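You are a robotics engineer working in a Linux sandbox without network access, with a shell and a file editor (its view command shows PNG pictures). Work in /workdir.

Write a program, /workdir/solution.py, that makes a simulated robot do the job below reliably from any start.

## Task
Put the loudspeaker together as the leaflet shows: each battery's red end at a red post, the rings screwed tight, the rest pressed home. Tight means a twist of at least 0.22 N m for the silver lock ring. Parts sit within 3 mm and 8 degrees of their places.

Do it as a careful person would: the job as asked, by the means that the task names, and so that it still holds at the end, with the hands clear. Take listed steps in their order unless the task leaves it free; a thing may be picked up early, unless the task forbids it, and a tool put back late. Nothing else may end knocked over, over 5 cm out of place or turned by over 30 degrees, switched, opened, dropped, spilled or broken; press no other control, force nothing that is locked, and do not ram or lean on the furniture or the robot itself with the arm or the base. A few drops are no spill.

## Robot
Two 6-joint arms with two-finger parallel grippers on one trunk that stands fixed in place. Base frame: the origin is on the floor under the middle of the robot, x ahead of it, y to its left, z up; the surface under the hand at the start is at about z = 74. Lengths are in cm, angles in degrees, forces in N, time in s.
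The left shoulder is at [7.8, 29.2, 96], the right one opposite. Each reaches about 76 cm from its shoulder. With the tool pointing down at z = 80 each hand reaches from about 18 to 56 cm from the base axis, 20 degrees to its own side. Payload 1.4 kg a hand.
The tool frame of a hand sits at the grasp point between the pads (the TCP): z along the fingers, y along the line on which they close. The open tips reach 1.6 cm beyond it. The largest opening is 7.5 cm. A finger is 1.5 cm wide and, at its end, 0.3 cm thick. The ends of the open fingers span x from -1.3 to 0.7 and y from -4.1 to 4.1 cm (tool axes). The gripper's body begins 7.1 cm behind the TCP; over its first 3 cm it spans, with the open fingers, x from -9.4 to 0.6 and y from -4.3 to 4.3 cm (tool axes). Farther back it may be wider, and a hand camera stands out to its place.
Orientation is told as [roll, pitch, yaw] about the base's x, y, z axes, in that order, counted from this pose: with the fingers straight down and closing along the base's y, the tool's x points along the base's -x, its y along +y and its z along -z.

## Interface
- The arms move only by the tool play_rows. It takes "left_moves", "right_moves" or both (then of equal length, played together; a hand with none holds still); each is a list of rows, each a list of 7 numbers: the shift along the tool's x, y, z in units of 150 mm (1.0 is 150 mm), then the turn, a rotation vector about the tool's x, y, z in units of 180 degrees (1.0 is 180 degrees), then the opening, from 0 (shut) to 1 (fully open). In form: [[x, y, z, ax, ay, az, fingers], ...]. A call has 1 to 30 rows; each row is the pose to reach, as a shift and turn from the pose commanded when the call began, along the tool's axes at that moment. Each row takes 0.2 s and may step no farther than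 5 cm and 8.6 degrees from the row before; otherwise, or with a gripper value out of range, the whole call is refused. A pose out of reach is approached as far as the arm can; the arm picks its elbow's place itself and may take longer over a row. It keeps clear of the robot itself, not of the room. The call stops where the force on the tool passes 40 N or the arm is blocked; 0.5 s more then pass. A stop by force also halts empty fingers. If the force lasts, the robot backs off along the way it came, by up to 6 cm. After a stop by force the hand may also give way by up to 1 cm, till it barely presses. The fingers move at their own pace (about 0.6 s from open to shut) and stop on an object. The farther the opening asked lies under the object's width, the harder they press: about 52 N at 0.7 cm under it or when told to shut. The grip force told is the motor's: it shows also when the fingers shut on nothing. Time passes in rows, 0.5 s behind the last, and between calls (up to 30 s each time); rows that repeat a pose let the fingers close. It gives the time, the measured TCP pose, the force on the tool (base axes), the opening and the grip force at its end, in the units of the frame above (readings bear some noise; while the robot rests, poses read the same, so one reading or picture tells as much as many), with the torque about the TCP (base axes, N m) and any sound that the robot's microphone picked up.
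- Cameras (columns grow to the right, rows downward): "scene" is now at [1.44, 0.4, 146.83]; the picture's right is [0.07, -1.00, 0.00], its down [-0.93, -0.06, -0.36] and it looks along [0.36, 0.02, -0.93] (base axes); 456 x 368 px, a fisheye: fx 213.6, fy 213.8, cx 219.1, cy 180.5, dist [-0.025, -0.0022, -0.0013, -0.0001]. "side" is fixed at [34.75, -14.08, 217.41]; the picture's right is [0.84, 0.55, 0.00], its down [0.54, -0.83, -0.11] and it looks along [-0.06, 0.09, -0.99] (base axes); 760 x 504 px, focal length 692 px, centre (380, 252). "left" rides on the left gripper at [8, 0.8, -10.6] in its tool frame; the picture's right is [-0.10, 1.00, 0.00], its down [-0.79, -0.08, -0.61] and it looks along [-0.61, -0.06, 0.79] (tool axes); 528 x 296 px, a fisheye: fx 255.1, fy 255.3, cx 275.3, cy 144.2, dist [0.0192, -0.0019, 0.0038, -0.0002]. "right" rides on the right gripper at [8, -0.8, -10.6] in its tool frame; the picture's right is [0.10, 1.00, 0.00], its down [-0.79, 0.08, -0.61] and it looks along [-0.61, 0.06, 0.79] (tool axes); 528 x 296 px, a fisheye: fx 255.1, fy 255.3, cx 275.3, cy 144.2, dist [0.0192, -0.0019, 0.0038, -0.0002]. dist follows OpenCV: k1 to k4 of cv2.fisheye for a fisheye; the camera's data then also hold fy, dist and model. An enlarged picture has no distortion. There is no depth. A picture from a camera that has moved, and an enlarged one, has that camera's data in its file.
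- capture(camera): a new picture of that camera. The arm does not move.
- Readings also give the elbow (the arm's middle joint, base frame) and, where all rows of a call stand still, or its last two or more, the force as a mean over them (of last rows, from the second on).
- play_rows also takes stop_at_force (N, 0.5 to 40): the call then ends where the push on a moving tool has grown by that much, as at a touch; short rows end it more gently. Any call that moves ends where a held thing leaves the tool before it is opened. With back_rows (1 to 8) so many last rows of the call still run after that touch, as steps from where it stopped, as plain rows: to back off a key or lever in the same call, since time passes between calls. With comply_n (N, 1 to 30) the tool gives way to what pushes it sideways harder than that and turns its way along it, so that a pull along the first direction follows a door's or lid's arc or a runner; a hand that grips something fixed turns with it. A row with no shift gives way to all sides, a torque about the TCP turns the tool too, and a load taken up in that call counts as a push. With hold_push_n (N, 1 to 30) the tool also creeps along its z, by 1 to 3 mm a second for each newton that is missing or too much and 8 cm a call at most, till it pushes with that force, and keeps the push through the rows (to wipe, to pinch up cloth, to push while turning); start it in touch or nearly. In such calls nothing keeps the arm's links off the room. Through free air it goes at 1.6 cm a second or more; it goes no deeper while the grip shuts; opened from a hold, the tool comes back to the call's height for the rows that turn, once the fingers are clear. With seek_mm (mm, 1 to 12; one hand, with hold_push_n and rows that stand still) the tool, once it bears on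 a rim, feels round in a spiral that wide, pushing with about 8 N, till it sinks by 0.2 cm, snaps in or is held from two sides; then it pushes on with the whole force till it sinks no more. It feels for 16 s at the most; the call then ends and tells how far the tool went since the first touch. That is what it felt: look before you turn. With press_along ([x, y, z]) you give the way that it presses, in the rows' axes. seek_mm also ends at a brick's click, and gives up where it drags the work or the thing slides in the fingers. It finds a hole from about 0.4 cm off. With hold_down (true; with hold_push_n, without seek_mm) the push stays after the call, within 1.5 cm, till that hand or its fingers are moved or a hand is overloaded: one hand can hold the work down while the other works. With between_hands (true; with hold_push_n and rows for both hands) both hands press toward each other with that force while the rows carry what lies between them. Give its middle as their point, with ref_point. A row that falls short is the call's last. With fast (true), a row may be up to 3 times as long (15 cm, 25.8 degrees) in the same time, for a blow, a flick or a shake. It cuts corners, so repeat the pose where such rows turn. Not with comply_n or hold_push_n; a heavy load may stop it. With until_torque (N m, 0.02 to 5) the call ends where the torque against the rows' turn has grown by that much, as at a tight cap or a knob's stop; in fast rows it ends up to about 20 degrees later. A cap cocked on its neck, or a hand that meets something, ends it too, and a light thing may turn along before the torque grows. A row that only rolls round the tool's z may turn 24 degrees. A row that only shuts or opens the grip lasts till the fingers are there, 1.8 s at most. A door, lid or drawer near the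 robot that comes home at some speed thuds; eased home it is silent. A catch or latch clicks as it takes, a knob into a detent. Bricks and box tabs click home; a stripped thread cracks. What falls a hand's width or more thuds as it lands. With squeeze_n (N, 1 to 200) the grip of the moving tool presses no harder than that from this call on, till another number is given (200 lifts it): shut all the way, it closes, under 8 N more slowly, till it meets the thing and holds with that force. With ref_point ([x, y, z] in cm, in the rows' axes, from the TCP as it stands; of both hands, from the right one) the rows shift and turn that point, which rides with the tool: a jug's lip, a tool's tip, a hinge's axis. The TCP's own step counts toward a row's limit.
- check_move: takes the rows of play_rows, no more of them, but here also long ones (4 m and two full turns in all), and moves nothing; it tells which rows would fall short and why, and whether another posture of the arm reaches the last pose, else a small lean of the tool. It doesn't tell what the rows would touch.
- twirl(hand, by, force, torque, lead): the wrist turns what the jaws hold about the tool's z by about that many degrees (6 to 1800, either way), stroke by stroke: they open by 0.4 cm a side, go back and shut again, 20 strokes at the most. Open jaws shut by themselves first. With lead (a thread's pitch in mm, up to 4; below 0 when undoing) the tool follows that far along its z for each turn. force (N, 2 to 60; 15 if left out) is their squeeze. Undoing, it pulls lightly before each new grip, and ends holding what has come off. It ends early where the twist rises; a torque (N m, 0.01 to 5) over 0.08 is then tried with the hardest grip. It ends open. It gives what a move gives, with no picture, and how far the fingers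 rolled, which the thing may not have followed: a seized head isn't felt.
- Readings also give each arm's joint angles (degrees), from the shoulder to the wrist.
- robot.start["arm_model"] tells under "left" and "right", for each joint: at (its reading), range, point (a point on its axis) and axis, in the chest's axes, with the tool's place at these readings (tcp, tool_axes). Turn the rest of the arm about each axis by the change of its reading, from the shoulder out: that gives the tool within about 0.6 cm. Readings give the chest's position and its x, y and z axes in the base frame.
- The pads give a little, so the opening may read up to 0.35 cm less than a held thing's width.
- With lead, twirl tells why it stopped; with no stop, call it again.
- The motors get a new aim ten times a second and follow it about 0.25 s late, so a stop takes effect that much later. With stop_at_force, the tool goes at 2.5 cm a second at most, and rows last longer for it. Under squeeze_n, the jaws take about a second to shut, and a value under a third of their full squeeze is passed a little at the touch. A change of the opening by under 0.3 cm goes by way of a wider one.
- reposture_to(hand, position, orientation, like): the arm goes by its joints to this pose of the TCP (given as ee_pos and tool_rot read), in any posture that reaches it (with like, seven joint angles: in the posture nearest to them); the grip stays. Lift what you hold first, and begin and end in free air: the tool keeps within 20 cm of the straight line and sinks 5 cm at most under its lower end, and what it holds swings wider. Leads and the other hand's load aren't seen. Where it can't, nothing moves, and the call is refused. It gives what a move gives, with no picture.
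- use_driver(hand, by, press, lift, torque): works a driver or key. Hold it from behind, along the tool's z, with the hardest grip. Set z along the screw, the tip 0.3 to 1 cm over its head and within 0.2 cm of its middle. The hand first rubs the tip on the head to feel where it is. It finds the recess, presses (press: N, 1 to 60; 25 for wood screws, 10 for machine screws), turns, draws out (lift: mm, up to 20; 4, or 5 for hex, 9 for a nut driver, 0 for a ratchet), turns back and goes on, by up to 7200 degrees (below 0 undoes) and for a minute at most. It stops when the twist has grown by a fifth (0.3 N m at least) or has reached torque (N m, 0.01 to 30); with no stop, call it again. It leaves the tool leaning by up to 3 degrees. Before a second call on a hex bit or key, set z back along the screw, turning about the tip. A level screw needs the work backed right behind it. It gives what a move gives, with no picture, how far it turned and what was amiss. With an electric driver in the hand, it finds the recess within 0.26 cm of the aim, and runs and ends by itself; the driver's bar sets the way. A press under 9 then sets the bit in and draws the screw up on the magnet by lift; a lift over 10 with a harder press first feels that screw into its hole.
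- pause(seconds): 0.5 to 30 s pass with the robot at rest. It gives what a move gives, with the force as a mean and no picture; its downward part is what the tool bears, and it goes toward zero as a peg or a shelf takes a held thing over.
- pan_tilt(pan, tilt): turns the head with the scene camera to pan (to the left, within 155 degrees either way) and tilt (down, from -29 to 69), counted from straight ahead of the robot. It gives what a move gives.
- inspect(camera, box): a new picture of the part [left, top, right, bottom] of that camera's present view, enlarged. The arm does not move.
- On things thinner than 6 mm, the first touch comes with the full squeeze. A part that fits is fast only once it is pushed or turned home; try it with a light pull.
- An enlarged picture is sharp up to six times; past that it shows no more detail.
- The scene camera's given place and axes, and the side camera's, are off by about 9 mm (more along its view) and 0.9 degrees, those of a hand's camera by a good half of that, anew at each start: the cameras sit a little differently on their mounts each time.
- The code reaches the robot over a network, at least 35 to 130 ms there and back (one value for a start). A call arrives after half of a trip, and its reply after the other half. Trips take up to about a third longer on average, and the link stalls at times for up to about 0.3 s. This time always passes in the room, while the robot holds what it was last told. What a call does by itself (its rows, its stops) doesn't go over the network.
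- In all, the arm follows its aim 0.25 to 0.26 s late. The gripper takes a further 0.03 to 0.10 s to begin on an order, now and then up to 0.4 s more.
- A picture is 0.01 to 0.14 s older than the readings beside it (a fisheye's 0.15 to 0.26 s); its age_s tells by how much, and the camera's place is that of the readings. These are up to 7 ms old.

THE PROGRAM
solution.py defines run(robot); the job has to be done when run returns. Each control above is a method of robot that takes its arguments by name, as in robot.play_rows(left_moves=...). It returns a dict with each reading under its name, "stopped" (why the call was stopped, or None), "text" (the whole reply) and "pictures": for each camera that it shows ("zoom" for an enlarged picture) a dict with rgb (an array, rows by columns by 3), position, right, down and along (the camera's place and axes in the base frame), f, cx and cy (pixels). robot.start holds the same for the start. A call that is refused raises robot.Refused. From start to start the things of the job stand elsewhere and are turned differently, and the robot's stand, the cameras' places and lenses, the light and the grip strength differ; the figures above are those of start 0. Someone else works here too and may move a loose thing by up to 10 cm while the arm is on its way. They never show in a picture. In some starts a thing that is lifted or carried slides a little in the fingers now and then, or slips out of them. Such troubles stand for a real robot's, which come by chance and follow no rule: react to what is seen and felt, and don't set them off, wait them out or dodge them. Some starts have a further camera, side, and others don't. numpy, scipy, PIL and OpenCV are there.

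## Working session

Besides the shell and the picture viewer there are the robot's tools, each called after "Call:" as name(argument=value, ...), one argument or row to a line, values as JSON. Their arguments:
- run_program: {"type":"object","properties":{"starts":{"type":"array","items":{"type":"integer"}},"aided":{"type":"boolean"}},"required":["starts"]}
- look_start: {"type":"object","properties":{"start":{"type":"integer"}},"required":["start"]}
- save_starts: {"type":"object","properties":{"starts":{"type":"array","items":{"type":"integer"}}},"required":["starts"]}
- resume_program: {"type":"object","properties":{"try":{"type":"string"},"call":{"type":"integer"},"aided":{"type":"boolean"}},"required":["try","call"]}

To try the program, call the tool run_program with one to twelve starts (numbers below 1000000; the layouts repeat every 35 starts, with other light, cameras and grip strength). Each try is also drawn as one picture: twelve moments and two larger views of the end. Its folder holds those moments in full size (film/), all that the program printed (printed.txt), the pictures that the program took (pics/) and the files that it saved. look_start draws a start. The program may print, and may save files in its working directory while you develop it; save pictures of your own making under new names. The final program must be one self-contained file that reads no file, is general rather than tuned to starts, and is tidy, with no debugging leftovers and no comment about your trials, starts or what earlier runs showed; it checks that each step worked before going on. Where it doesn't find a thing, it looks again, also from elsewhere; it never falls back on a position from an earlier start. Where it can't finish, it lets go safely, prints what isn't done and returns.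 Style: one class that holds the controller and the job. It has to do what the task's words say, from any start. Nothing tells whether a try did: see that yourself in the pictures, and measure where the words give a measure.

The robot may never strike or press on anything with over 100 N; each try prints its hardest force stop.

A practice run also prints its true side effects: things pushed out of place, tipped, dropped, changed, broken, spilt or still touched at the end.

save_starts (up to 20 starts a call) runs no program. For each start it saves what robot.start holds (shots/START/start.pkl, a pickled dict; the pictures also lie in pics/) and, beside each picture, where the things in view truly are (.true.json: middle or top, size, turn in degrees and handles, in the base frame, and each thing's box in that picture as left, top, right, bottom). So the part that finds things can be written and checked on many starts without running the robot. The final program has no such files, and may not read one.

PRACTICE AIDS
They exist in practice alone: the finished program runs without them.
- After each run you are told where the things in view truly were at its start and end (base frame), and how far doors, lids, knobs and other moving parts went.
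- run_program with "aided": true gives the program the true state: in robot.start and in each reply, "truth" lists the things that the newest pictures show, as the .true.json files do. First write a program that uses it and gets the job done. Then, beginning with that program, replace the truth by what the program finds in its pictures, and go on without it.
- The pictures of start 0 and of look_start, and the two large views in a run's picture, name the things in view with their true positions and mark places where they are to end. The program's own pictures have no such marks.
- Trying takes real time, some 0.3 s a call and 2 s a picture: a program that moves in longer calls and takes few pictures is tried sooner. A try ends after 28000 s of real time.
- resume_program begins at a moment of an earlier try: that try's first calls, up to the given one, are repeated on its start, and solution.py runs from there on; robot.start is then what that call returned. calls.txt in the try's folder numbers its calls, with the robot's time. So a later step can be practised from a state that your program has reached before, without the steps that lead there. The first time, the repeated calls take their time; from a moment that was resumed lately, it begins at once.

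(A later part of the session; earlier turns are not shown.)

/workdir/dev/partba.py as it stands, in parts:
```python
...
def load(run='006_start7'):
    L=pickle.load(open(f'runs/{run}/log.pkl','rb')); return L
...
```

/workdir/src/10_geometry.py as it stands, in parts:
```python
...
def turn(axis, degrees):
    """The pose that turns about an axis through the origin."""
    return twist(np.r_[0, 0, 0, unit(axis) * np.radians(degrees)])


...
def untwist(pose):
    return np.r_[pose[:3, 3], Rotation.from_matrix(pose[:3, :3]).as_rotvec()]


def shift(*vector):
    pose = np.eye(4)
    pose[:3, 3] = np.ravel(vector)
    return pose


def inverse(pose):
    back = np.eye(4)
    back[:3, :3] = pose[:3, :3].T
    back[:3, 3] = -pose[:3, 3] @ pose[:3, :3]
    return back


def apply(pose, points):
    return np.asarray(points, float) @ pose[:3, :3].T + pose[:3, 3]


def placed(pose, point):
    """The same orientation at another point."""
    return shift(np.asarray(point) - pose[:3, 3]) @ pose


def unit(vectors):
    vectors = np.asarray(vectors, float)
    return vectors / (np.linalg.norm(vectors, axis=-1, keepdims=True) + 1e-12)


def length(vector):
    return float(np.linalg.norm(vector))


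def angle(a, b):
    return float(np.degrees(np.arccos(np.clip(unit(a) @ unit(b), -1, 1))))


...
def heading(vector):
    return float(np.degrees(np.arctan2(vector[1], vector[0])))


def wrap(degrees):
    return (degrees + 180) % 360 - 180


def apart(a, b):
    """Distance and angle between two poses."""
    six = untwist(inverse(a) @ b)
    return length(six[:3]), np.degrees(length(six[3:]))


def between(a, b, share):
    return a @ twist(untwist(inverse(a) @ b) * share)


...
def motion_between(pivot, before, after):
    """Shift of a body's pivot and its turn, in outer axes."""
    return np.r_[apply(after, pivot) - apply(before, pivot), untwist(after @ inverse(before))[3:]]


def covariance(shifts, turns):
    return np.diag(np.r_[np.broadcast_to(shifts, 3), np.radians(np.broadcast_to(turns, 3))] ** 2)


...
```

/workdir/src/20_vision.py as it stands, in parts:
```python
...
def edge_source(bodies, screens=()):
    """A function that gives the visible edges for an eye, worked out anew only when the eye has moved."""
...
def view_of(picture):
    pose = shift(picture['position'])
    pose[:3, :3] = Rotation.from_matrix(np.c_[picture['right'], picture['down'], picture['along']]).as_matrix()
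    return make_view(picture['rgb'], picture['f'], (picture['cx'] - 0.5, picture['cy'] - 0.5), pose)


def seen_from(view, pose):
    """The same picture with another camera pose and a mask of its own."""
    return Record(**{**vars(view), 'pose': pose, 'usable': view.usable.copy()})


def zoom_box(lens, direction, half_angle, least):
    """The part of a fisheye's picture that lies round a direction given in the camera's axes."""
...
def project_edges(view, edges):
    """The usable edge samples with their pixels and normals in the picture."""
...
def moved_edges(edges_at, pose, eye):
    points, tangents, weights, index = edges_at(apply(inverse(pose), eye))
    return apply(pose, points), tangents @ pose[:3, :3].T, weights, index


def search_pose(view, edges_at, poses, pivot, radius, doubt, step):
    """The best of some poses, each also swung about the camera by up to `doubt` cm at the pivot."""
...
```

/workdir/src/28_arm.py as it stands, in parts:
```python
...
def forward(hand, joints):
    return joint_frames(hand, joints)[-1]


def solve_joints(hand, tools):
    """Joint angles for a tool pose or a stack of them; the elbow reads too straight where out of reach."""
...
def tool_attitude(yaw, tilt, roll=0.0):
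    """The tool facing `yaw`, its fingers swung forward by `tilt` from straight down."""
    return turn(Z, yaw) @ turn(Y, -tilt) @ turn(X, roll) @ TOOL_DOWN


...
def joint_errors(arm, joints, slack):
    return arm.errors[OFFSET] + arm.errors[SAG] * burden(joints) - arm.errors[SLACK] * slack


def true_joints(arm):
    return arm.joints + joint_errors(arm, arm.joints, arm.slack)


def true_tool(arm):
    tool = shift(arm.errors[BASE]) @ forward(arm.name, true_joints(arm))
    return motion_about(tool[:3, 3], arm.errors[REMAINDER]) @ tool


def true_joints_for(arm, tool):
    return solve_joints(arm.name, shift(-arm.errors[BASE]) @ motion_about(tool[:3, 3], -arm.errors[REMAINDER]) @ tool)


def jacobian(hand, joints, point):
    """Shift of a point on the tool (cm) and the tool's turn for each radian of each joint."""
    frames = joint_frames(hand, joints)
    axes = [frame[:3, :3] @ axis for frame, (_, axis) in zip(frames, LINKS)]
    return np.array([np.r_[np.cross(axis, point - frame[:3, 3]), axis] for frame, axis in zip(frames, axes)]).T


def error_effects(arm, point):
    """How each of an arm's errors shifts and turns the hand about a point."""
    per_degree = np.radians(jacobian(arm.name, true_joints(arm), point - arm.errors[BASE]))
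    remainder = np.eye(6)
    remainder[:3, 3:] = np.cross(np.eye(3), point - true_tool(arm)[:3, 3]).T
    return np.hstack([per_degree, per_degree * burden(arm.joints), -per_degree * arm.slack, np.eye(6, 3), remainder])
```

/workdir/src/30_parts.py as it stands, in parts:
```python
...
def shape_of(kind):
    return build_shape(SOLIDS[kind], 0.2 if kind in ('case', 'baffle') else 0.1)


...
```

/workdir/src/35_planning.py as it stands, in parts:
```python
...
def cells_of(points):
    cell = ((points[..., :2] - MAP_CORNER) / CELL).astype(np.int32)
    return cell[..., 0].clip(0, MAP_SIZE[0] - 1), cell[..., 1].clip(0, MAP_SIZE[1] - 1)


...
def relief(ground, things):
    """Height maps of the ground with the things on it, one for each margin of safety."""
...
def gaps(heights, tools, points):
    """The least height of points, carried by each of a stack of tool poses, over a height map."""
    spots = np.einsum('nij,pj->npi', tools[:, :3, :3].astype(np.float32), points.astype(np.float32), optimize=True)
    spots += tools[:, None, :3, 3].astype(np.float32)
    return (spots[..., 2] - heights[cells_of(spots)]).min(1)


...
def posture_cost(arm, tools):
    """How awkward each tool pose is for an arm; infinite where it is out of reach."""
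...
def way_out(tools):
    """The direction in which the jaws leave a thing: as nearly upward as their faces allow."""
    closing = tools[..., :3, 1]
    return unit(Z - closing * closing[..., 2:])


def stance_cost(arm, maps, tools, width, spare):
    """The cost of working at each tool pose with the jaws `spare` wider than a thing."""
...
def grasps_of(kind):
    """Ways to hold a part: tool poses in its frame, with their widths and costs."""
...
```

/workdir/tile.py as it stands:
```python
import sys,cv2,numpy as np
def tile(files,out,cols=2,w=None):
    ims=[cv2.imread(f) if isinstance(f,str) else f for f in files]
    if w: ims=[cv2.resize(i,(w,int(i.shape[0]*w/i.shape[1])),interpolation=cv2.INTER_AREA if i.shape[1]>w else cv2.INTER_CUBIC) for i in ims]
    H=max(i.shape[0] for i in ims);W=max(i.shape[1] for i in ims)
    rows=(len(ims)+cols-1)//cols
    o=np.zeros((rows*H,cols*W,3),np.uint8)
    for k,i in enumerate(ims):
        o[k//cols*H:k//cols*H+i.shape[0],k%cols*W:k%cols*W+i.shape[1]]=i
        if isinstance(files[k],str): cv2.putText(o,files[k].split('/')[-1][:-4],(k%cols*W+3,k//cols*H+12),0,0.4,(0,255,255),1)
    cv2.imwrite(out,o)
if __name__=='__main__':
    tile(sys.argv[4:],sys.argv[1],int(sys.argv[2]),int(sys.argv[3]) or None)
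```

```bash
cd /workdir && cat > src/50_controller.py <<'E'


# ---------------------------------------------------------------- the controller and the job

class Setback(Exception):
    """A step did not work out; the job looks again and tries anew."""


def read_pose(reply, hand):
    pose = shift(reply[hand + '_ee_pos'])
    pose[:3, :3] = Rotation.from_euler('xyz', reply[hand + '_tool_rot'], degrees=True).as_matrix()
    return pose @ TOOL_DOWN


def new_arm(hand, start):
    pose, lens = read_pose(start, hand), start['pictures'][hand]
    errors = np.zeros(len(ERROR_SPREAD))
    errors[SLACK] = PLAY
    return Record(name=hand, lens=lens, mount=inverse(pose) @ view_of(lens).pose, command=pose,
                  joints=solve_joints(hand, pose), slack=np.zeros(6), way=np.ones(6, int), errors=errors,
                  doubt=np.diag(ERROR_SPREAD ** 2), lead=np.array([-FRICTION, FRICTION]), opening=7.5, width=7.5,
                  squeeze=0.0, held=None, parked=False)


def new_thing(kind, pose, seated=False):
    return Record(kind=kind, pose=pose, seated=seated, grip=None, failures=0)


def middle_of(thing):
    return apply(thing.pose, shape_of(thing.kind).middle)


class Assembler:
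    def __init__(self, robot):
        self.robot = robot
        self.arms = [new_arm(hand, robot.start) for hand in SIDES]
        self.ground = np.full(MAP_SIZE, MAT, np.float32)
        self.things = []
        self.case = None
        self.maps = relief(self.ground, [])

    # ------------------------------------------------------------ moving

    def note(self, reply):
        """Takes the readings of a reply into the state of both arms."""
        for arm in self.arms:
            joints = solve_joints(arm.name, read_pose(reply, arm.name))
            step, arm.joints = joints - arm.joints, joints
            arm.slack = (arm.slack + step / PLAY).clip(-1, 1)
            travel = np.abs(step).sum()
            keep = np.ones(len(ERROR_SPREAD))
            keep[REMAINDER] = np.exp(-(travel / 50) ** 2 - 0.02 * min(travel, 1))
            arm.errors *= keep
            arm.doubt = arm.doubt * np.outer(keep, keep) + np.diag((1 - keep ** 2) * ERROR_SPREAD ** 2)
            arm.width, arm.squeeze = reply[arm.name + '_width'], reply[arm.name + '_grasp_force']
        return reply

    def send(self, arm, commands, openings=None, **options):
        """Plays commanded poses, dividing long steps.  Tells whether they all ran."""
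        steps, last = [], arm.command
        for pose, opening in zip(commands, openings or [arm.opening] * len(commands)):
            distance, degrees = apart(last, pose)
            count = int(max(distance / 4.8, degrees / 7.5)) + 1
            steps += [(between(last, pose, (k + 1) / count), opening) for k in range(count)]
            last = pose
        while steps:
            rows = []
            while steps and len(rows) < 30 and apart(arm.command, steps[0][0])[1] < 80:
                last, arm.opening = steps.pop(0)
                six = untwist(inverse(arm.command) @ last)
                rows.append([*map(float, np.r_[six[:3] / 15, six[3:] / np.pi]), min(max(arm.opening / 7.5, 0.0), 1.0)])
            reply = self.note(self.robot.play_rows(**{arm.name + '_moves': rows}, **options))
            arm.command = last
            if reply['stopped'] or 'out of reach' in reply['text']:
                arm.command = read_pose(reply, arm.name)
                return False
        return True

    def follow(self, arm, path, rest=1, forces=None, learn=False):
        """Takes the true tool through poses, leading each joint by its friction and play.

        `forces` gives the downward push at each pose, for which the soft joints are wound up.
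        """
        aim, at, read = solve_joints(arm.name, arm.command), true_joints(arm), arm.joints
        commands, driven = [], np.zeros(6, bool)
        for k, pose in enumerate(path):
            goal = true_joints_for(arm, pose)
            way = np.where(goal > at, 1, -1)
            moving = np.abs(goal - at) > np.where(way == arm.way, 1, 2.5) * np.array([2, 2, 3, 4, 5, 15]) / 100
            arm.way, at, driven = np.where(moving, way, arm.way), np.where(moving, goal, at), driven | moving
            read = np.where(moving, goal - joint_errors(arm, goal - arm.errors[OFFSET], arm.way), read)
            aim = np.where(driven, read + arm.lead[(arm.way + 1) // 2, range(6)], aim)
            wind_up = -forces[k] * jacobian(arm.name, at, pose[:3, 3])[2] / 100 / STIFFNESS if forces else 0
            commands.append(forward(arm.name, aim + wind_up))
        arm.parked = False
        done = self.send(arm, commands + commands[-1:] * rest)
        if learn and done:
            index = (arm.way + 1) // 2, range(6)
            arm.lead[index] += driven * (read - arm.joints).clip(-0.5, 0.5)
            nominal = np.array([-FRICTION, FRICTION])
            arm.lead = nominal + (arm.lead - nominal).clip(-1.0, 1.0)
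        return done

    def line(self, arm, goal, speed):
        """Poses from the tool's present one straight to `goal`, at so many cm a second."""
        start = true_tool(arm)
        distance, degrees = apart(start, goal)
        count = int(max(distance, degrees / 4) / (0.2 * speed)) + 1
        return [between(start, goal, (k + 1) / count) for k in range(count)]

    def settle(self, arm, goal, tolerance=0.05, speed=3.0, point=(0, 0, 1.5)):
        """Brings a point of the tool to rest within `tolerance` of where it is at `goal`."""
        for _ in range(4):
            if not self.follow(arm, self.line(arm, goal, speed), rest=2, learn=True):
                raise Setback('the arm was stopped')
            tool = true_tool(arm)
            if length(apply(tool, point) - apply(goal, point)) < tolerance and apart(tool, goal)[1] < 12 * tolerance:
                return

    def raised(self, arm, pose, lift):
        """A pose so much higher, drawn in toward the shoulder as far as the arm needs for that."""
        inward = unit((pose[:3, 3] - [6, 30 * SIDES[arm.name], 0]) * [-1, -1, 0])
        for pull in np.arange(0, 15, 0.5):
            higher = shift(lift * Z + pull * inward) @ pose
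            if true_joints_for(arm, higher)[2] - max(arm.errors[2], 0) > JOINT_LOW[2] + 4:
                break
        return higher

    def travel(self, arm, goal):
        """Takes the hand, and what it holds, over everything in the way to a pose."""
        start, end = true_joints(arm), true_joints_for(arm, goal)
        shares = np.linspace(0, 1, int(np.abs(end - start).max() / 4.5) + 2)
        poses = np.array([shift(arm.errors[BASE]) @ forward(arm.name, start + (end - start) * s) for s in shares])
        points = np.vstack(gripper_points(0.0, round(arm.width, 0)))
        if arm.held:
            points = np.vstack([points, apply(arm.held.grip, shape_of(arm.held.kind).specks)])
        needed = poses[:, 2, 3] - gaps(self.maps[-1], poses, points)
        needed = ndimage.maximum_filter1d(needed, 3)
        needed = np.minimum(np.maximum.accumulate(needed), np.maximum.accumulate(needed[::-1])[::-1])
        path = [self.raised(arm, pose, max(0, height - pose[2, 3])) for pose, height in zip(poses, needed)]
        rise = self.line(arm, path[0], 10) + path[:1] if needed[0] > poses[0, 2, 3] + 0.3 else []
        count = int(apart(path[-1], goal)[0] / 1.5) + 1
        sink = [between(path[-1], goal, k / count) for k in range(count + 1)]
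        if not self.follow(arm, rise + path[1:] + sink, rest=2):
            raise Setback('the arm was stopped on its way')
        arm.slack = np.where(np.abs(end - start) > 2 * PLAY, arm.way, arm.slack)

    def set_jaws(self, arm, opening, steps=1, rest=2):
        openings = list(np.linspace(min(arm.opening, arm.width), opening, steps + 1)[1:]) + [opening] * rest
        self.send(arm, [arm.command] * len(openings), openings)

    def park(self, arm):
        if not arm.parked:
            side = SIDES[arm.name]
            self.travel(arm, shift(23, 42 * side, 97) @ tool_attitude(30 * side, 0))
            arm.parked = True

    def engage(self, arm):
        """Clears the table of the other arm."""
        for other in self.arms:
            if other is not arm:
                self.park(other)

    def remap(self, without=None):
        self.maps = relief(self.ground, [t for t in self.things if t is not without and t.grip is None])

    # ------------------------------------------------------------ looking with the hands

    def hand_view(self, arm, point, radius):
        """An enlarged picture round a point, in the tool's frame and with the gripper masked."""
        local = apply(inverse(true_tool(arm) @ arm.mount), point)
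        box = zoom_box(arm.lens, local, np.arctan(radius / length(local)), 88)
        view = seen_from(view_of(self.robot.inspect(camera=arm.name, box=box)['pictures']['zoom']), arm.mount)
        mask_convex(view, gripper_pieces(arm.width), 3)
        return view

    def calibrate_mount(self, arm):
        """Finds where the camera sits on the hand from the outline of the fingers."""
        self.set_jaws(arm, 4.0)
        view = self.hand_view(arm, true_tool(arm)[:3, 3], 4.8)
        view.usable[:] = 1
        edges = finger_edges(arm.width)
        guesses = [shift(unit(arm.mount[:3, 3]) * d) for d in np.arange(-2, 2.1, 0.5)]
        fits = [fit_pose(view, lambda eye: edges, guess, covariance(0.6, 0.5), 0.2, prior=np.eye(4))
                for guess in search_pose(view, lambda eye: edges, guesses, (0, 0, 0), 4, 1.5, 0.05)[:3]]
        fit = max(fits, key=lambda fit: fit.support)
        if fit.support > 0.75:
            arm.mount = inverse(fit.pose) @ arm.mount
        return fit.support > 0.75

    def hand_spread(self, arm, point):
        effects = error_effects(arm, point)
        return effects @ arm.doubt @ effects.T + covariance(0.03, 0.1)

    def absorb(self, arm, fit, expected, pivot, spread):
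        """Shares what a fit differs from the expected pose between the arm's errors and the thing's pose."""
        point = apply(expected, pivot)
        effects, total = error_effects(arm, point), self.hand_spread(arm, point) + spread
        relative = inverse(true_tool(arm)) @ fit.pose
        gain = arm.doubt @ effects.T
        arm.errors = arm.errors - gain @ np.linalg.solve(total, motion_between(pivot, expected, fit.pose))
        arm.doubt = arm.doubt - gain @ fit.information @ np.linalg.inv(np.eye(6) + total @ fit.information) @ gain.T
        if not spread.any():
            arm.errors[REMAINDER] += motion_between((0, 0, 0), true_tool(arm), expected @ inverse(relative))
        return true_tool(arm) @ relative

    def fix_on_kit(self, arm, view, point):
        """Corrects the hand's pose by where the picture shows the case and what is seated in it."""
        view = seen_from(view, view.pose)
        if arm.held:
            mask_convex(view, [apply(arm.held.grip, shape_of(arm.held.kind).specks)], 4)
        view.pose = true_tool(arm) @ arm.mount
        eye, into = view.pose[:3, 3], inverse(self.case.pose)
        bodies, screens = ([(shape_of(t.kind), into @ t.pose) for t in self.things
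                            if t.grip is None and t.seated == seated] for seated in (True, False))
        edges_at, pivot = edge_source(bodies, screens), apply(into, point)
        spread = self.hand_spread(arm, point)
        doubt = np.sqrt(np.trace(spread[:3, :3]))
        fit = fit_pose(view, edges_at, self.case.pose, spread, min(0.1 + doubt, 0.4), pivot)
        if fit.support < 0.6 or doubt > 0.5:
            guesses = [shift(point + unit(eye - point) * d) @ turn(eye - point, a) @ shift(-point) @ self.case.pose
                       for a in np.array([0, -1, 1, -2, 2]) * min(2 * doubt, 3) for d in (0, -1, 1)]
            for guess in search_pose(view, edges_at, guesses, pivot, 13, min(1 + 2 * doubt, 5), 0.15)[:3]:
                other = fit_pose(view, edges_at, guess, spread + covariance(0.2, 1), 0.35, pivot, self.case.pose)
                fit = max(fit, other, key=lambda fit: fit.support)
        if fit.support < 0.5:
            return False
        self.absorb(arm, fit, self.case.pose, pivot, np.zeros((6, 6)))
        return True

    def fix_in_hand(self, arm, view):
        """Measures how the held part sits in the fingers."""
        thing, shape = arm.held, shape_of(arm.held.kind)
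        edges_at = edge_source([(shape, np.eye(4))])
        pivot = apply(inverse(thing.grip), (0, 0, 1.0))
        spread = covariance((0.3, 0.1, 0.3), (3, 6, 5))
        fit = fit_pose(view, edges_at, thing.grip, spread, 0.15, pivot)
        if fit.support < 0.65:
            guesses = [thing.grip] + [shift(0, 0, 1) @ turn(axis, degrees) @ shift(0, 0, -1) @ thing.grip
                                      for axis in (Y, Z) for degrees in (-16, -8, 8, 16)]
            for guess in search_pose(view, edges_at, guesses, pivot, min(shape.radius, 7), 1.0, 0.06)[:3]:
                other = fit_pose(view, edges_at, guess, spread * 4, 0.2, pivot, thing.grip)
                fit = max(fit, other, key=lambda fit: fit.support)
        if fit.support > 0.5:
            thing.grip = fit.pose
        return fit.support > 0.5

    def fix_on_thing(self, arm, thing, guesses=()):
        """Measures where a loose part lies before the hand."""
        shape = shape_of(thing.kind)
        point, edges_at = middle_of(thing), edge_source([(shape, np.eye(4))])
        view = self.hand_view(arm, point, shape.radius + 2)
        view.pose = true_tool(arm) @ arm.mount
        total = self.hand_spread(arm, point) + thing.spread
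        doubt = np.sqrt(np.trace(total[:3, :3]))
        starts = [thing.pose]
        if doubt > 0.3:
            nearer = unit(view.pose[:3, 3] - point)
            poses = [shift(nearer * d) @ pose for pose in [thing.pose, *guesses] for d in (0, -doubt, doubt)]
            starts = search_pose(view, edge_source([(shape, np.eye(4))]), poses, shape.middle, shape.radius,
                                 min(3 * doubt, 2.5), 0.04 + shape.radius / 100)[:4]
        fit = max((fit_pose(view, edges_at, start, total, 0.2, shape.middle, thing.pose) for start in starts),
                  key=lambda fit: fit.support)
        if fit.support < 0.55:
            return False
        thing.pose = self.absorb(arm, fit, thing.pose, shape.middle, thing.spread)
        thing.spread = np.linalg.inv(np.linalg.inv(thing.spread) + fit.information) + covariance(0.05, 0.5)
        return True
E
cat > src/60_handling.py <<'E'

    # ------------------------------------------------------------ choosing grasps

    def stances(self, arm, kind, pose, chosen, spare, lifts=(0,)):
        """For some grasps of a part at a pose: the least cost, and the part's spun pose that has it."""
        grasps, spins = grasps_of(kind), PARTS[kind].spins
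        poses = np.array([shift(0, 0, lift) @ pose @ spin for lift in lifts for spin in spins])
        costs = np.full((len(chosen), len(poses)), np.inf)
        downward = poses[:, 2, :3] @ grasps.tools[chosen, :3, 2].T < -0.5
        level = np.abs(poses[:, 2, :3] @ grasps.tools[chosen, :3, 1].T) < 0.6
        for width in np.unique(grasps.widths[chosen]):
            rows, columns = np.nonzero((downward & level).T & (grasps.widths[chosen] == width)[:, None])
            if len(rows):
                costs[rows, columns] = stance_cost(arm, self.maps, poses[columns] @ grasps.tools[chosen[rows]], width, spare)
        costs += np.repeat(np.array(lifts) * 2 + (np.array(lifts) > 0), len(spins))
        return costs.min(1), poses[costs.argmin(1)]

    def direct_plan(self, arm, thing, seat):
        """The cheapest grasp with which an arm can both pick a part up and put it in its seat."""
        grasps, spec = grasps_of(thing.kind), PARTS[thing.kind]
        chosen = np.flatnonzero((seat @ grasps.tools)[:, 2, 2] < -0.55)
        picking, picks = self.stances(arm, thing.kind, thing.pose, chosen, 1.2)
        able = np.isfinite(picking)
        if not able.any():
            return Record(cost=np.inf)
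        chosen, picking, picks = chosen[able], picking[able], picks[able]
        placing, places = self.stances(arm, thing.kind, seat, chosen, 0.4, np.unique(np.linspace(0, spec.let_go, 4)))
        total = picking + 1.5 * placing + 1.5 * grasps.costs[chosen]
        best = total.argmin()
        return Record(cost=total[best], arm=arm, grasp=grasps.tools[chosen[best]], width=grasps.widths[chosen[best]],
                      pick=inverse(thing.pose) @ picks[best], place=places[best], seat=seat,
                      parts=(picking[best], placing[best], grasps.costs[chosen[best]]))

    # ------------------------------------------------------------ picking up

    def pick(self, thing, plan):
        arm = plan.arm
        self.engage(arm)
        self.remap()
        arm.opening = min(plan.width + 2.0, 7.5)
        tool = thing.pose @ plan.pick @ plan.grasp
        self.travel(arm, self.raised(arm, tool, 5.0))
        if not self.fix_on_thing(arm, thing, thing.guesses):
            raise Setback(f'the {thing.kind} is not where it was')
        self.remap(without=thing)
        plan = self.direct_plan(arm, thing, plan.seat)
        if not np.isfinite(plan.cost):
            raise Setback(f'the {thing.kind} cannot be gripped as it lies')
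        tool = thing.pose @ plan.pick @ plan.grasp
        arm.opening = min(plan.width + 1.2, 7.5)
        self.travel(arm, shift(3.0 * way_out(tool)) @ tool)
        self.settle(arm, shift(2.2 * way_out(tool)) @ tool, 0.15)
        if not self.fix_on_thing(arm, thing):
            raise Setback(f'the {thing.kind} is not where it was')
        tool = thing.pose @ plan.pick @ plan.grasp
        self.settle(arm, shift(1.2 * way_out(tool)) @ tool, 0.1)
        self.settle(arm, tool, 0.06, 2.0)
        thing.grip = inverse(true_tool(arm)) @ thing.pose @ plan.pick
        self.set_jaws(arm, plan.width - 0.8, steps=5, rest=3)
        arm.held = thing
        thing.grip = shift(0, -(thing.grip @ plan.grasp)[1, 3], 0) @ thing.grip
        self.follow(arm, self.line(arm, shift(2.5 * way_out(tool)) @ tool, 4.0))
        return plan

    # ------------------------------------------------------------ putting in

    def observe(self, arm, seat):
        """Measures the held part and the kit in one picture."""
        thing, shape = arm.held, shape_of(arm.held.kind)
        point = (apply(seat, shape.middle) + apply(true_tool(arm) @ thing.grip, shape.middle)) / 2
        view = self.hand_view(arm, point, max(7.0, shape.radius + 1))
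        if not self.fix_in_hand(arm, view):
            raise Setback(f'the {thing.kind} is not in the hand')
        if not self.fix_on_kit(arm, view, apply(seat, shape.middle)):
            raise Setback('the case is not recognised')
        return motion_between(shape.middle, seat, true_tool(arm) @ thing.grip)

    def insert(self, plan):
        arm, thing = plan.arm, plan.arm.held
        spec, seat = PARTS[thing.kind], placed(plan.place, plan.place[:3, 3] - Z * (plan.place[2, 3] - plan.seat[2, 3]))
        lift = plan.place[2, 3] - plan.seat[2, 3]

        def tool_at(height):
            return shift(0, 0, height) @ seat @ inverse(thing.grip)

        self.travel(arm, self.raised(arm, tool_at(spec.entry), 2.5))
        self.observe(arm, seat)
        self.settle(arm, tool_at(spec.entry + 0.9), 0.1)
        for _ in range(4):
            off = self.observe(arm, seat)
            if length(off[:2]) < 0.05 and off[2] < spec.entry + 0.5 and np.degrees(length(off[3:])) < 1.5:
                break
            self.settle(arm, tool_at(spec.entry + 0.3), 0.04, 1.5)
        self.follow(arm, self.line(arm, tool_at(lift), 1.0), rest=2)
        off = self.observe(arm, seat)
        if not lift:
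            for force in (6, 12, 20):
                self.follow(arm, [tool_at(0)] * 4, forces=list(np.linspace(force / 2, force, 4)), rest=2)
                off = self.observe(arm, seat)
            self.follow(arm, [true_tool(arm)] * 3, forces=[10, 4, 0])
        return seat

    def release(self, arm, width):
        thing = arm.held
        thing.pose, thing.grip, arm.held = true_tool(arm) @ thing.grip, None, None
        self.set_jaws(arm, width + 0.4, steps=3)
        tool = true_tool(arm)
        self.follow(arm, self.line(arm, shift(2.5 * way_out(tool)) @ tool, 3.0))
E
cat > dev/debug.py <<'E'


# ======== development only
import time, pickle, os
np.set_printoptions(precision=2, suppress=True, linewidth=200)
DBG = Record(n=0, truth=[], t=0, t0=time.time(), calls=0, pics=[], cpu=time.process_time())
def say(*a): print(f'[{DBG.calls} {DBG.t:.0f}s]', *a, flush=True)
class Spy:
    def __init__(s, robot):
        s.r = robot; s.Refused = robot.Refused; s.start = dict(robot.start)
        if 'left_ee_pos' not in s.start: s.start.update(robot.pause(seconds=.5))
        s.start['pictures'] = dict(s.start.get('pictures') or {})
        for c in ('left', 'right', 'scene'):
            if c not in s.start['pictures']: s.start['pictures'].update(robot.capture(camera=c)['pictures'])
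    def __getattr__(s, name):
        def call(**k):
            r = getattr(s.r, name)(**k); DBG.calls += 1; DBG.t = r.get('t', DBG.t); DBG.last = r
            if r.get('truth'): DBG.truth = r['truth']
            if name == 'inspect': DBG.pic = r['pictures']['zoom']
            for line in r['text'].split('\n'):
                if any(w in line for w in ('sound', 'heard', 'click', 'thud', 'crack', 'out of reach', 'stopped in', 'microphone')): say('  !!', line[:250])
            return r
        return call
def overlay(view, edges_at, pose, tag):
    im = (255 * (view.image[..., ::-1].clip(0, 255) / 255) ** .7).astype(np.uint8).copy()
    im[view.usable < .5] //= 2
    e = moved_edges(edges_at, pose, view.pose[:3, 3]); keep, px, n, w = project_edges(view, e)
    for u in px[::2]: cv2.circle(im, (int(u[0] * 16), int(u[1] * 16)), 8, (0, 0, 255), -1, cv2.LINE_AA, 4)
    cv2.putText(im, tag, (3, 14), 0, .5, (0, 255, 255)); return im
_fit = fit_pose; FITS = []
def fit_pose(view, edges_at, *a, **k):
    r = _fit(view, edges_at, *a, **k); FITS.append((r, view, edges_at)); return r
def watch(name, text):
    old = getattr(Assembler, name)
    def new(self, *a, **k):
        FITS.clear(); before = text(self, None, *a, **k)
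        out = old(self, *a, **k); line = text(self, (before, out), *a, **k)
        if FITS:
            r, view, edges_at = max(FITS, key=lambda f: f[0].support); DBG.n += 1
            line = f'#{DBG.n} sup {r.support:.2f}/{r.seen:.0f}/{len(FITS)} ' + line
            cv2.imwrite(f'f{DBG.n:03d}.jpg', overlay(view, edges_at, r.pose, f'{DBG.n} c{DBG.calls} {name} {r.support:.2f}')); FITS.clear()
        if line: say(name, line)
        return out
    setattr(Assembler, name, new)
def deg(six): return np.r_[six[:3], np.degrees(six[3:])]
def truth_of(kind, near):
    c = [t for t in DBG.truth if kind in t['name']]
    return min(c, key=lambda t: length(np.array(t['centre']) - near)) if c else None
watch('calibrate_mount', lambda s, o, arm: arm.mount if o is None else f'{arm.name} {arm.mount[:3, 3]}')
watch('fix_on_kit', lambda s, o, arm, *a: true_tool(arm) if o is None else f'{arm.name} jump {deg(motion_between((0, 0, 1.5), o[0], true_tool(arm)))}')
watch('fix_in_hand', lambda s, o, arm, *a: arm.held.grip if o is None else f'{arm.held.kind} w {arm.width} F {arm.squeeze} change {deg(motion_between(shape_of(arm.held.kind).middle, o[0], arm.held.grip))}')
watch('fix_on_thing', lambda s, o, arm, t, *a: inverse(true_tool(arm)) @ t.pose if o is None else
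      f'{t.kind} rel change {deg(motion_between(shape_of(t.kind).middle, o[0], inverse(true_tool(arm)) @ t.pose))} at {middle_of(t)} tilt {angle(t.pose[:3, 2], Z):.0f}')
def _obs(s, o, arm, seat):
    if o is None: return
    c = apply(seat, shape_of(arm.held.kind).middle); t = truth_of(arm.held.kind, c)
    return f'OFF {deg(o[1])} ' + (f"truth {np.array(t['centre']) - c} tilt {t['tilt']} yaw {t['yaw']}" if t else '') + f" Fread {DBG.force.get(arm.name + '_ft_force')}"
watch('observe', _obs)
_note = Assembler.note
def note(self, reply): DBG.force = reply; return _note(self, reply)
Assembler.note = note
watch('settle', lambda s, o, arm, goal, *a, **k: DBG.calls if o is None else f'{DBG.calls - o[0]} calls err {deg(motion_between((0, 0, 1.5), goal, true_tool(arm)))}' + (f' lead {arm.lead[0]} {arm.lead[1]}' if VERBOSE else ''))
VERBOSE = True
def attitude(T): return f'lean {np.degrees(np.arcsin(-T[2, 0])):.0f} roll {np.degrees(np.arcsin(T[2, 1])):.0f} yaw {heading(T[:3, 1]) - 90:.0f}'
E
cat > dev/x1.py <<'E'
def from_truth(t):
    kind = t['name'].split()[-1]; s = shape_of(kind); c = np.array(t['centre']); guesses = []
    if kind == 'battery':
        R = turn(Z, t['yaw']) @ turn(Y, 90); guesses = [R @ turn(Y, a) for a in (-15, 15)]
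    elif kind in ('board', 'baffle'): R = turn(Z, t['yaw'] + 90)
    else:
        R = turn(Z, t['yaw'] + 90 * (kind == 'bumper'))
        if t['tilt']: guesses = [turn((np.cos(a), np.sin(a), 0), t['tilt']) @ R for a in np.radians(np.arange(0, 360, 20))]
    th = new_thing(kind, shift(c) @ R @ shift(-s.middle)); th.guesses = [shift(c) @ g @ shift(-s.middle) for g in guesses]
    th.spread = covariance(.3, (15, 15, 3) if guesses else (1, 1, 3)); return th
def setup(robot):
    job = Assembler(Spy(robot)); R = job.robot
    for arm in job.arms: job.park(arm)
    R.pan_tilt(pan=0, tilt=60); truth = R.capture(camera='scene')['truth']
    job.things = [from_truth(t) for t in truth]
    K = CASES[SEED(robot, truth)]
    job.case = new_thing('case', shift(*K, MAT), True); job.things.append(job.case)
    job.ground[:] = TABLE; a, b = cells_of(np.array([[K[0] - 22.5, K[1] - 30], [K[0] + 8, K[1] + 30]]))
    job.ground[a[0]:a[1], b[0]:b[1]] = MAT; job.ground[cells_of(np.array([K[0] + 16, 0]))[0]:, b[0] + 60:b[1] - 60] = 100
    for t in job.things[:-1]:
        for seat in PARTS[t.kind].seats:
            if length(apply(job.case.pose @ seat, shape_of(t.kind).middle) - middle_of(t)) < .5: t.seated = True; t.pose = job.case.pose @ seat
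    job.remap()
    for arm in job.arms:
        job.calibrate_mount(arm); side = SIDES[arm.name]; c = job.case.pose[:3, 3]
        for d, yaw, tilt in ((-9, 12), -30, 15), ((-6, 3), 10, 35), ((-7, 8), -70, 30):
            goal = shift(c + [d[0], d[1] * side, 12]) @ tool_attitude(yaw * side, tilt)
            job.travel(arm, job.raised(arm, goal, 0)); job.fix_on_kit(arm, job.hand_view(arm, c, 13), c)
        say(arm.errors); job.park(arm)
    return job
def SEED(robot, truth):
    b = [t['centre'] for t in truth if 'board' in t['name']][0]
    if b[2] < 77.5 or abs((b[0] + 17.8 - 2.2 + 2.5) % 5 - 2.5) > 1: CASES[0] = (round((b[0] - 2.2) / 5) * 5 + 2.2, round((b[1] - .2) / 5) * 5 + .2)
    else: CASES[0] = (round((b[0] + 17.8 - 2.2) / 5) * 5 + 2.2, round((b[1] - .2) / 5) * 5 + .2)
    return 0
CASES = {}
def run(robot):
    job = setup(robot)
    for kind in KINDS:
        for seat in PARTS[kind].seats:
            seat = job.case.pose @ seat
            if any(t.seated and t.kind == kind and length(t.pose[:3, 3] - seat[:3, 3]) < 1 for t in job.things): continue
            options = []
            for t in job.things:
                if t.kind == kind and not t.seated:
                    job.remap(without=t); options += [(job.direct_plan(arm, t, seat), t) for arm in job.arms]
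            plan, t = min(options, key=lambda o: o[0].cost); say('=====', kind, [round(float(o[0].cost), 1) for o in options])
            if not np.isfinite(plan.cost): return
            plan = job.pick(t, plan); say('plan', plan.arm.name, plan.width, np.array(plan.parts), attitude(plan.place @ plan.grasp), 'lift', plan.place[2, 3] - seat[2, 3], 'w', plan.arm.width, plan.arm.squeeze)
            place = job.insert(plan); job.release(plan.arm, plan.width)
            t.seated = True; t.pose = place; job.remap(); c = middle_of(t)
            job.fix_on_kit(plan.arm, job.hand_view(plan.arm, c, 7), c); say('after', truth_of(kind, c), c)
    say('cpu', time.process_time() - DBG.cpu, 'real', time.time() - DBG.t0)
E
cat > mk.sh <<'E'
#!/bin/sh
# mk.sh [dev files...] : builds solution.py from src plus dev files
cd /workdir && cat src/*.py "$@" > solution.py && python3 -m py_compile solution.py
E
chmod +x mk.sh; echo "KINDS=['battery','board','baffle','woofer']" > dev/cfg.py; ./mk.sh dev/debug.py dev/x1.py dev/cfg.py; python3 -m pyflakes solution.py 2>&1 | head
```

```text
python3.13: No module named pyflakes
```

Call:
run_program(
  starts=[7,11],
  aided=true,
)

```text
start 7: the program ran to its end; ended at 65 s after 26 calls; force stops 0; side effects: none; picture: runs/009_start7/film.png
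truly, at the start (base frame, cm): blue circuit board middle [24.4, 0.2, 77.9], turned -90.0 degrees; woofer middle [28.8, 35.1, 75.3], turned -29.0 degrees; woofer middle [53.1, -14.6, 75.7], turned 68.0 degrees; purple battery middle [24.5, 13.8, 76.0], turned 151.0 degrees; purple battery middle [24.4, -8.3, 76.0], turned -90.0 degrees; teal baffle middle [32.7, 0.2, 76.1], turned -90.0 degrees; silver lock ring middle [35.7, 26.2, 76.0], turned -90.0 degrees; round grille middle [19.9, 24.0, 75.3], turned -120.0 degrees; copper tweeter middle [27.9, 22.9, 76.0], turned 6.0 degrees; orange bumper middle [49.2, -7.2, 76.7], turned 36.0 degrees; silver lock ring middle [33.0, -28.0, 76.0], turned -123.0 degrees; round grille middle [19.8, -20.4, 75.3], turned 135.0 degrees; copper tweeter middle [28.1, -14.4, 76.0], turned 38.0 degrees; orange bumper middle [23.1, -28.3, 76.7], turned 110.0 degrees; white bass tube middle [41.9, 20.0, 76.2], turned -45.0 degrees; yellow knob middle [37.1, -14.7, 75.8], turned -162.0 degrees
truly, at the end (base frame, cm): blue circuit board middle [24.4, 0.2, 77.9], turned -90.0 degrees; woofer middle [28.8, 35.1, 75.3], turned -29.0 degrees; woofer middle [53.1, -14.6, 75.7], turned 68.0 degrees; purple battery middle [24.5, 13.8, 76.0], turned 151.0 degrees; purple battery middle [24.4, -8.3, 76.0], turned -90.0 degrees; teal baffle middle [32.7, 0.2, 76.1], turned -90.0 degrees; silver lock ring middle [35.7, 26.2, 76.0], turned -90.0 degrees; round grille middle [19.9, 24.0, 75.3], turned -120.0 degrees; copper tweeter middle [27.9, 22.9, 76.0], turned 6.0 degrees; orange bumper middle [49.2, -7.2, 76.7], turned 36.0 degrees; silver lock ring middle [33.0, -28.0, 76.0], turned -123.0 degrees; round grille middle [19.8, -20.4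, 75.3], turned 135.0 degrees; copper tweeter middle [28.1, -14.4, 76.0], turned 38.0 degrees; orange bumper middle [23.1, -28.3, 76.7], turned 110.0 degrees; white bass tube middle [41.9, 20.0, 76.2], turned -45.0 degrees; yellow knob middle [37.1, -14.7, 75.8], turned -162.0 degrees
[6 13s] calibrate_mount #1 sup 0.97/28/3 left [  8.26   0.55 -11.11]
[8 18s] fix_on_kit #2 sup 0.79/234/4 left jump [ 0.15  2.03 -1.06  3.49  6.87  2.91]
[10 24s] fix_on_kit #3 sup 0.85/364/4 left jump [-0.22  0.31 -0.09 -0.2   0.53 -0.47]
[13 31s] fix_on_kit #4 sup 0.81/357/4 left jump [-0.41  0.38 -0.12  0.9   0.26 -2.62]
[13 31s] [ 0.47  1.44  0.96  5.27 -0.64  0.99  0.    0.03  0.04  1.28  0.04 -0.02  0.36  0.23  0.1   0.17  0.34  0.4   3.14  0.32  0.15 -0.07  0.11  0.02  0.    0.   -0.  ]
[17 40s] calibrate_mount #5 sup 0.96/28/3 right [  8.03  -0.74 -11.08]
[19 45s] fix_on_kit #6 sup 0.85/297/4 right jump [-0.24  0.23 -0.03  1.18 -0.25 -4.05]
[21 50s] fix_on_kit #7 sup 0.85/364/4 right jump [-0.06 -0.02 -0.18  0.18 -0.28  0.22]
[24 58s] fix_on_kit #8 sup 0.83/358/4 right jump [ 0.18 -0.18  0.32 -0.17 -1.12  2.32]
[24 58s] [-0.15  0.29 -0.2  -1.1   0.02 -2.37  0.    0.17  0.    0.04 -0.17 -0.05  0.27  0.12  0.1   0.54  0.39  0.24 -0.57 -0.33  0.06 -0.02 -0.07  0.14  0.    0.    0.  ]
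[26 66s] ===== battery [inf, inf, inf, inf]

start 11: the program ran to its end; ended at 69 s after 26 calls; force stops 0; side effects: none; picture: runs/009_start11/film.png
truly, at the start (base frame, cm): blue circuit board middle [39.4, 0.2, 77.9], turned -90.0 degrees; woofer middle [32.5, 8.1, 75.3], turned -19.0 degrees; woofer middle [37.8, -26.5, 76.4], turned -109.0 degrees; purple battery middle [48.3, 15.3, 76.0], turned -95.0 degrees; purple battery middle [39.4, -8.3, 76.0], turned -90.0 degrees; teal baffle middle [47.7, 0.2, 76.1], turned -90.0 degrees; silver lock ring middle [55.3, 24.8, 76.0], turned 139.0 degrees; round grille middle [65.4, 5.8, 75.4], turned 147.0 degrees; copper tweeter middle [40.4, 16.5, 76.0], turned -162.0 degrees; orange bumper middle [47.7, 33.2, 75.6], turned 71.0 degrees; silver lock ring middle [64.6, -21.6, 76.0], turned -82.0 degrees; round grille middle [32.1, -15.2, 74.5], turned -2.0 degrees; copper tweeter middle [48.6, -33.3, 74.9], turned 24.0 degrees; orange bumper middle [64.6, -7.0, 76.7], turned 156.0 degrees; white bass tube middle [38.2, 28.3, 76.2], turned 93.0 degrees; yellow knob middle [54.3, -28.2, 75.8], turned 140.0 degrees
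truly, at the end (base frame, cm): blue circuit board middle [39.4, 0.2, 77.9], turned -90.0 degrees; woofer middle [32.5, 8.1, 75.3], turned -19.0 degrees; woofer middle [37.8, -26.5, 76.4], turned -109.0 degrees; purple battery middle [48.3, 15.3, 76.0], turned -95.0 degrees; purple battery middle [39.4, -8.3, 76.0], turned -90.0 degrees; teal baffle middle [47.7, 0.2, 76.1], turned -90.0 degrees; silver lock ring middle [55.3, 24.8, 76.0], turned 139.0 degrees; round grille middle [65.4, 5.8, 75.4], turned 147.0 degrees; copper tweeter middle [40.4, 16.5, 76.0], turned -162.0 degrees; orange bumper middle [47.7, 33.2, 75.6], turned 71.0 degrees; silver lock ring middle [64.6, -21.6, 76.0], turned -82.0 degrees; round grille middle [32.1, -15.2, 74.5], turned -2.0 degrees; copper tweeter middle [48.6, -33.3, 74.9], turned 24.0 degrees; orange bumper middle [64.6, -7.0, 76.7], turned 156.0 degrees; white bass tube middle [38.2, 28.3, 76.2], turned 93.0 degrees; yellow knob middle [54.3, -28.2, 75.8], turned 140.0 degrees
[6 13s] calibrate_mount #1 sup 0.99/27/3 left [  8.27   0.51 -10.67]
[8 18s] fix_on_kit #2 sup 0.84/275/4 left jump [ 0.16 -0.4  -0.02  1.6  -1.55 -4.41]
[10 24s] fix_on_kit #3 sup 0.82/365/4 left jump [ 0.19  0.24  0.1  -0.93 -0.62  2.59]
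[13 32s] fix_on_kit #4 sup 0.80/395/4 left jump [0.03 0.54 0.04 0.53 0.02 0.47]
[13 32s] [-0.56 -0.33  0.49 -0.81  1.46 -2.35  0.   -0.03  0.02  0.03 -0.12 -0.08  0.13  0.18  0.09  0.54  0.24  0.26 -0.03 -0.24 -0.01 -0.08  0.13  0.05  0.   -0.   -0.  ]
[17 43s] calibrate_mount #5 sup 0.99/27/3 right [  8.42  -0.74 -10.68]
[19 47s] fix_on_kit #6 sup 0.86/262/4 right jump [ 0.06 -0.17 -0.22 -2.49  1.33  2.17]
[21 53s] fix_on_kit #7 sup 0.85/366/4 right jump [-0.29 -0.45 -0.19  0.56  0.25 -3.13]
[24 61s] fix_on_kit #8 sup 0.84/396/4 right jump [ 0.17 -0.5   0.07 -0.45 -0.   -0.61]
[24 61s] [-0.1   0.03  0.53  1.88 -1.53  0.61  0.    0.02  0.01  0.7  -0.12 -0.08  0.12  0.18  0.08  0.19  0.25  0.17  0.74  0.57  0.09  0.   -0.09  0.04 -0.    0.   -0.  ]
[26 69s] ===== battery [inf, inf, inf, inf]
```

```bash
cd /workdir && sed -i 's/^PLAY = .*/PLAY = np.array([0.2, 0.2, 0.15, 0.3, 0.3, 0.3])/' src/28_arm.py && cat > dev/off.py <<'E'
import pickle,json,time,sys,glob
for f in sorted(glob.glob('/workdir/src/[1-8]*.py')):
    pass
exec(compile(''.join(open(f).read() for f in sorted(glob.glob('/workdir/src/*.py'))),'solution.py','exec'))
np.set_printoptions(precision=2,suppress=True,linewidth=170)
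sys.path.insert(0,'/workdir')
from tile import tile
exec(open('/workdir/dev/x1.py').read().split('def setup')[0])
def attitude(T): return f'lean {np.degrees(np.arcsin(-T[2, 0])):.0f} roll {np.degrees(np.arcsin(T[2, 1])):.0f} yaw {wrap(heading(T[:3, 1]) - 90):.0f}'
def truths(s):
    th={}
    for f in glob.glob(f'/workdir/shots/{s}/pics/*.true.json'):
        for t in json.load(open(f))['things']: th[(t['name'],tuple(t['centre']))]=t
    return list(th.values())
def offline(s):
    job=Assembler(Record(start=pickle.load(open(f'/workdir/shots/{s}/start.pkl','rb')))); T=truths(s)
    job.things=[from_truth(t) for t in T]; b=[t['centre'] for t in T if 'board' in t['name']][0]; K=(b[0]+17.8,b[1])
    job.case=new_thing('case',shift(*K,MAT),True); job.things.append(job.case)
    job.ground[:] = TABLE; a, b = cells_of(np.array([[K[0] - 22.5, K[1] - 30], [K[0] + 8, K[1] + 30]]))
    job.ground[a[0]:a[1], b[0]:b[1]] = MAT; job.ground[cells_of(np.array([K[0] + 16, 0]))[0]:, b[0] + 60:b[1] - 60] = 100
    return job
E
cat > dev/t.py <<'E'
exec(open('dev/off.py').read())
job=offline(7); t=[t for t in job.things if t.kind=='battery'][0]; t0=time.time(); job.remap(without=t); print(time.time()-t0)
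seat=job.case.pose@PARTS['battery'].seats[0]; g=grasps_of('battery')
print(g.tools[:3], g.costs[:3])
chosen = np.flatnonzero((seat @ g.tools)[:, 2, 2] < -0.55); print(len(chosen))
for arm in job.arms:
    c,p=job.stances(arm,'battery',t.pose,chosen,1.2); print(np.sort(c)[:5],time.time()-t0)
    c,p=job.stances(arm,'battery',seat,chosen,.4,(0,.3,.6)); print(np.sort(c)[:5],time.time()-t0)
E
python3 dev/t.py
```

```text
0.8729045391082764
[[[ 1.    0.    0.   -0.05]
  [-0.    1.   -0.    0.  ]
  [-0.    0.    1.    0.75]
  [ 0.    0.    0.    1.  ]]

 [[ 1.    0.    0.   -0.05]
  [-0.    1.   -0.    0.  ]
  [-0.    0.    1.    0.9 ]
  [ 0.    0.    0.    1.  ]]

 [[ 1.    0.    0.   -0.05]
  [-0.    1.   -0.    0.  ]
  [-0.    0.    1.    1.05]
  [ 0.    0.    0.    1.  ]]] [2.51 1.43 0.99]
324
[0.39 0.39 0.39 0.39 0.4 ] 1.3908045291900635
[inf inf inf inf inf] 1.4369678497314453
[0.15 0.15 0.15 0.15 0.15] 1.5527548789978027
[inf inf inf inf inf] 1.591700792312622
```

```bash
cd /workdir && cat >> dev/t.py <<'E'
tools=np.array([shift(0,0,.6)@seat@s@g.tools[i] for s in PARTS['battery'].spins for i in range(len(g.costs)) if (seat@s@g.tools[i])[2,2]<-.9 and g.widths[i]<2]); print(len(tools))
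pc=posture_cost(job.arms[0],tools); print(np.sort(pc)[:5]); tips,rest=gripper_points(1.8,2.2)
print(np.sort(gaps(job.maps[0],tools,tips))[-5:],np.sort(gaps(job.maps[2],tools,rest))[-5:])
print(tips[:12]); print([(seat@g.tools[i])[:3,1] for i in chosen[:3]],g.widths[chosen])
E
python3 dev/t.py | tail -32 | cut -c1-200
```

```text
 [[ 1.    0.    0.   -0.05]
  [-0.    1.   -0.    0.  ]
  [-0.    0.    1.    1.05]
  [ 0.    0.    0.    1.  ]]] [2.51 1.43 0.99]
324
[0.39 0.39 0.39 0.39 0.4 ] 1.084611415863037
[inf inf inf inf inf] 1.1275112628936768
[0.15 0.15 0.15 0.15 0.15] 1.2180135250091553
[inf inf inf inf inf] 1.2531788349151611
792
[0. 0. 0. 0. 0.]
[1.17 1.17 1.17 1.17 1.17] [3.02 3.02 3.1  3.1  3.1 ]
[[-0.47  1.4   1.62]
 [-0.1   1.4   1.62]
 [ 0.26  1.4   1.62]
 [ 0.63  1.4   1.62]
 [-0.47  0.9   1.62]
 [-0.1   0.9   1.62]
 [ 0.26  0.9   1.62]
 [ 0.63  0.9   1.62]
 [-0.74  1.45  1.32]
 [-0.05  1.45  1.32]
 [ 0.63  1.45  1.32]
 [-0.74  0.9   1.32]]
[array([ 0., -1.,  0.]), array([ 0., -1.,  0.]), array([ 0., -1.,  0.])] [6.5 6.5 6.5 6.5 6.5 6.5 6.5 6.5 6.5 6.5 6.5 6.5 6.5 6.5 6.5 6.5 6.5 6.5 6.5 6.5 6.5 6.5 6.5 6.5 6.5 6.5 6.5 6.5 6.5 6.5 6.5 6.
 6.5 6.5 6.5 6.5 6.5 6.5 6.5 6.5 6.5 6.5 6.5 6.5 6.5 6.5 6.5 6.5 6.5 6.5 6.5 6.5 6.5 6.5 6.5 6.5 6.5 6.5 6.5 6.5 6.5 6.5 6.5 6.5 6.5 6.5 6.5 6.5 6.5 6.5 6.5 6.5 6.5 6.5
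 6.5 6.5 6.5 6.5 6.5 6.5 6.5 6.5 6.5 6.5 6.5 6.5 6.5 6.5 6.5 6.5 6.5 6.5 6.5 6.5 6.5 6.5 6.5 6.5 6.5 6.5 6.5 6.5 6.5 6.5 6.5 6.5 6.5 6.5 6.5 6.5 6.5 6.5 6.5 6.5 6.5 6.5
 6.5 6.5 6.5 6.5 6.5 6.5 6.5 6.5 6.5 6.5 6.5 6.5 6.5 6.5 6.5 6.5 6.5 6.5 6.5 6.5 6.5 6.5 6.5 6.5 6.5 6.5 6.5 6.5 6.5 6.5 6.5 6.5 6.5 6.5 6.5 6.5 6.5 6.5 6.5 6.5 6.5 6.5
 6.5 6.5 6.5 6.5 6.5 6.5 6.5 6.5 6.5 6.5 6.5 6.5 6.5 6.5 6.5 6.5 6.5 6.5 6.5 6.5 6.5 6.5 6.5 6.5 6.5 6.5 6.5 6.5 6.5 6.5 6.5 6.5 6.5 6.5 6.5 6.5 6.5 6.5 6.5 6.5 6.5 6.5
 6.5 6.5 6.5 6.5 6.5 6.5 6.5 6.5 6.5 6.5 6.5 6.5 6.5 6.5 6.5 6.5 6.5 6.5 6.5 6.5 6.5 6.5 6.5 6.5 6.5 6.5 6.5 6.5 6.5 6.5 6.5 6.5 6.5 6.5 6.5 6.5 6.5 6.5 6.5 6.5 6.5 6.5
 6.5 6.5 6.5 6.5 6.5 6.5 6.5 6.5 6.5 6.5 6.5 6.5 6.5 6.5 6.5 6.5 6.5 6.5 6.5 6.5 6.5 6.5 6.5 6.5 6.5 6.5 6.5 6.5 6.5 6.5 6.5 6.5 6.5 6.5 6.5 6.5 6.5 6.5 6.5 6.5 6.5 6.5
 6.5 6.5 6.5 6.5 6.5 6.5 6.5 6.5 6.5 6.5 6.5 6.5 6.5 6.5 6.5 6.5 6.5 6.5 6.5 6.5 6.5 6.5 6.5 6.5 6.5 6.5 6.5 6.5 6.5 6.5]
```

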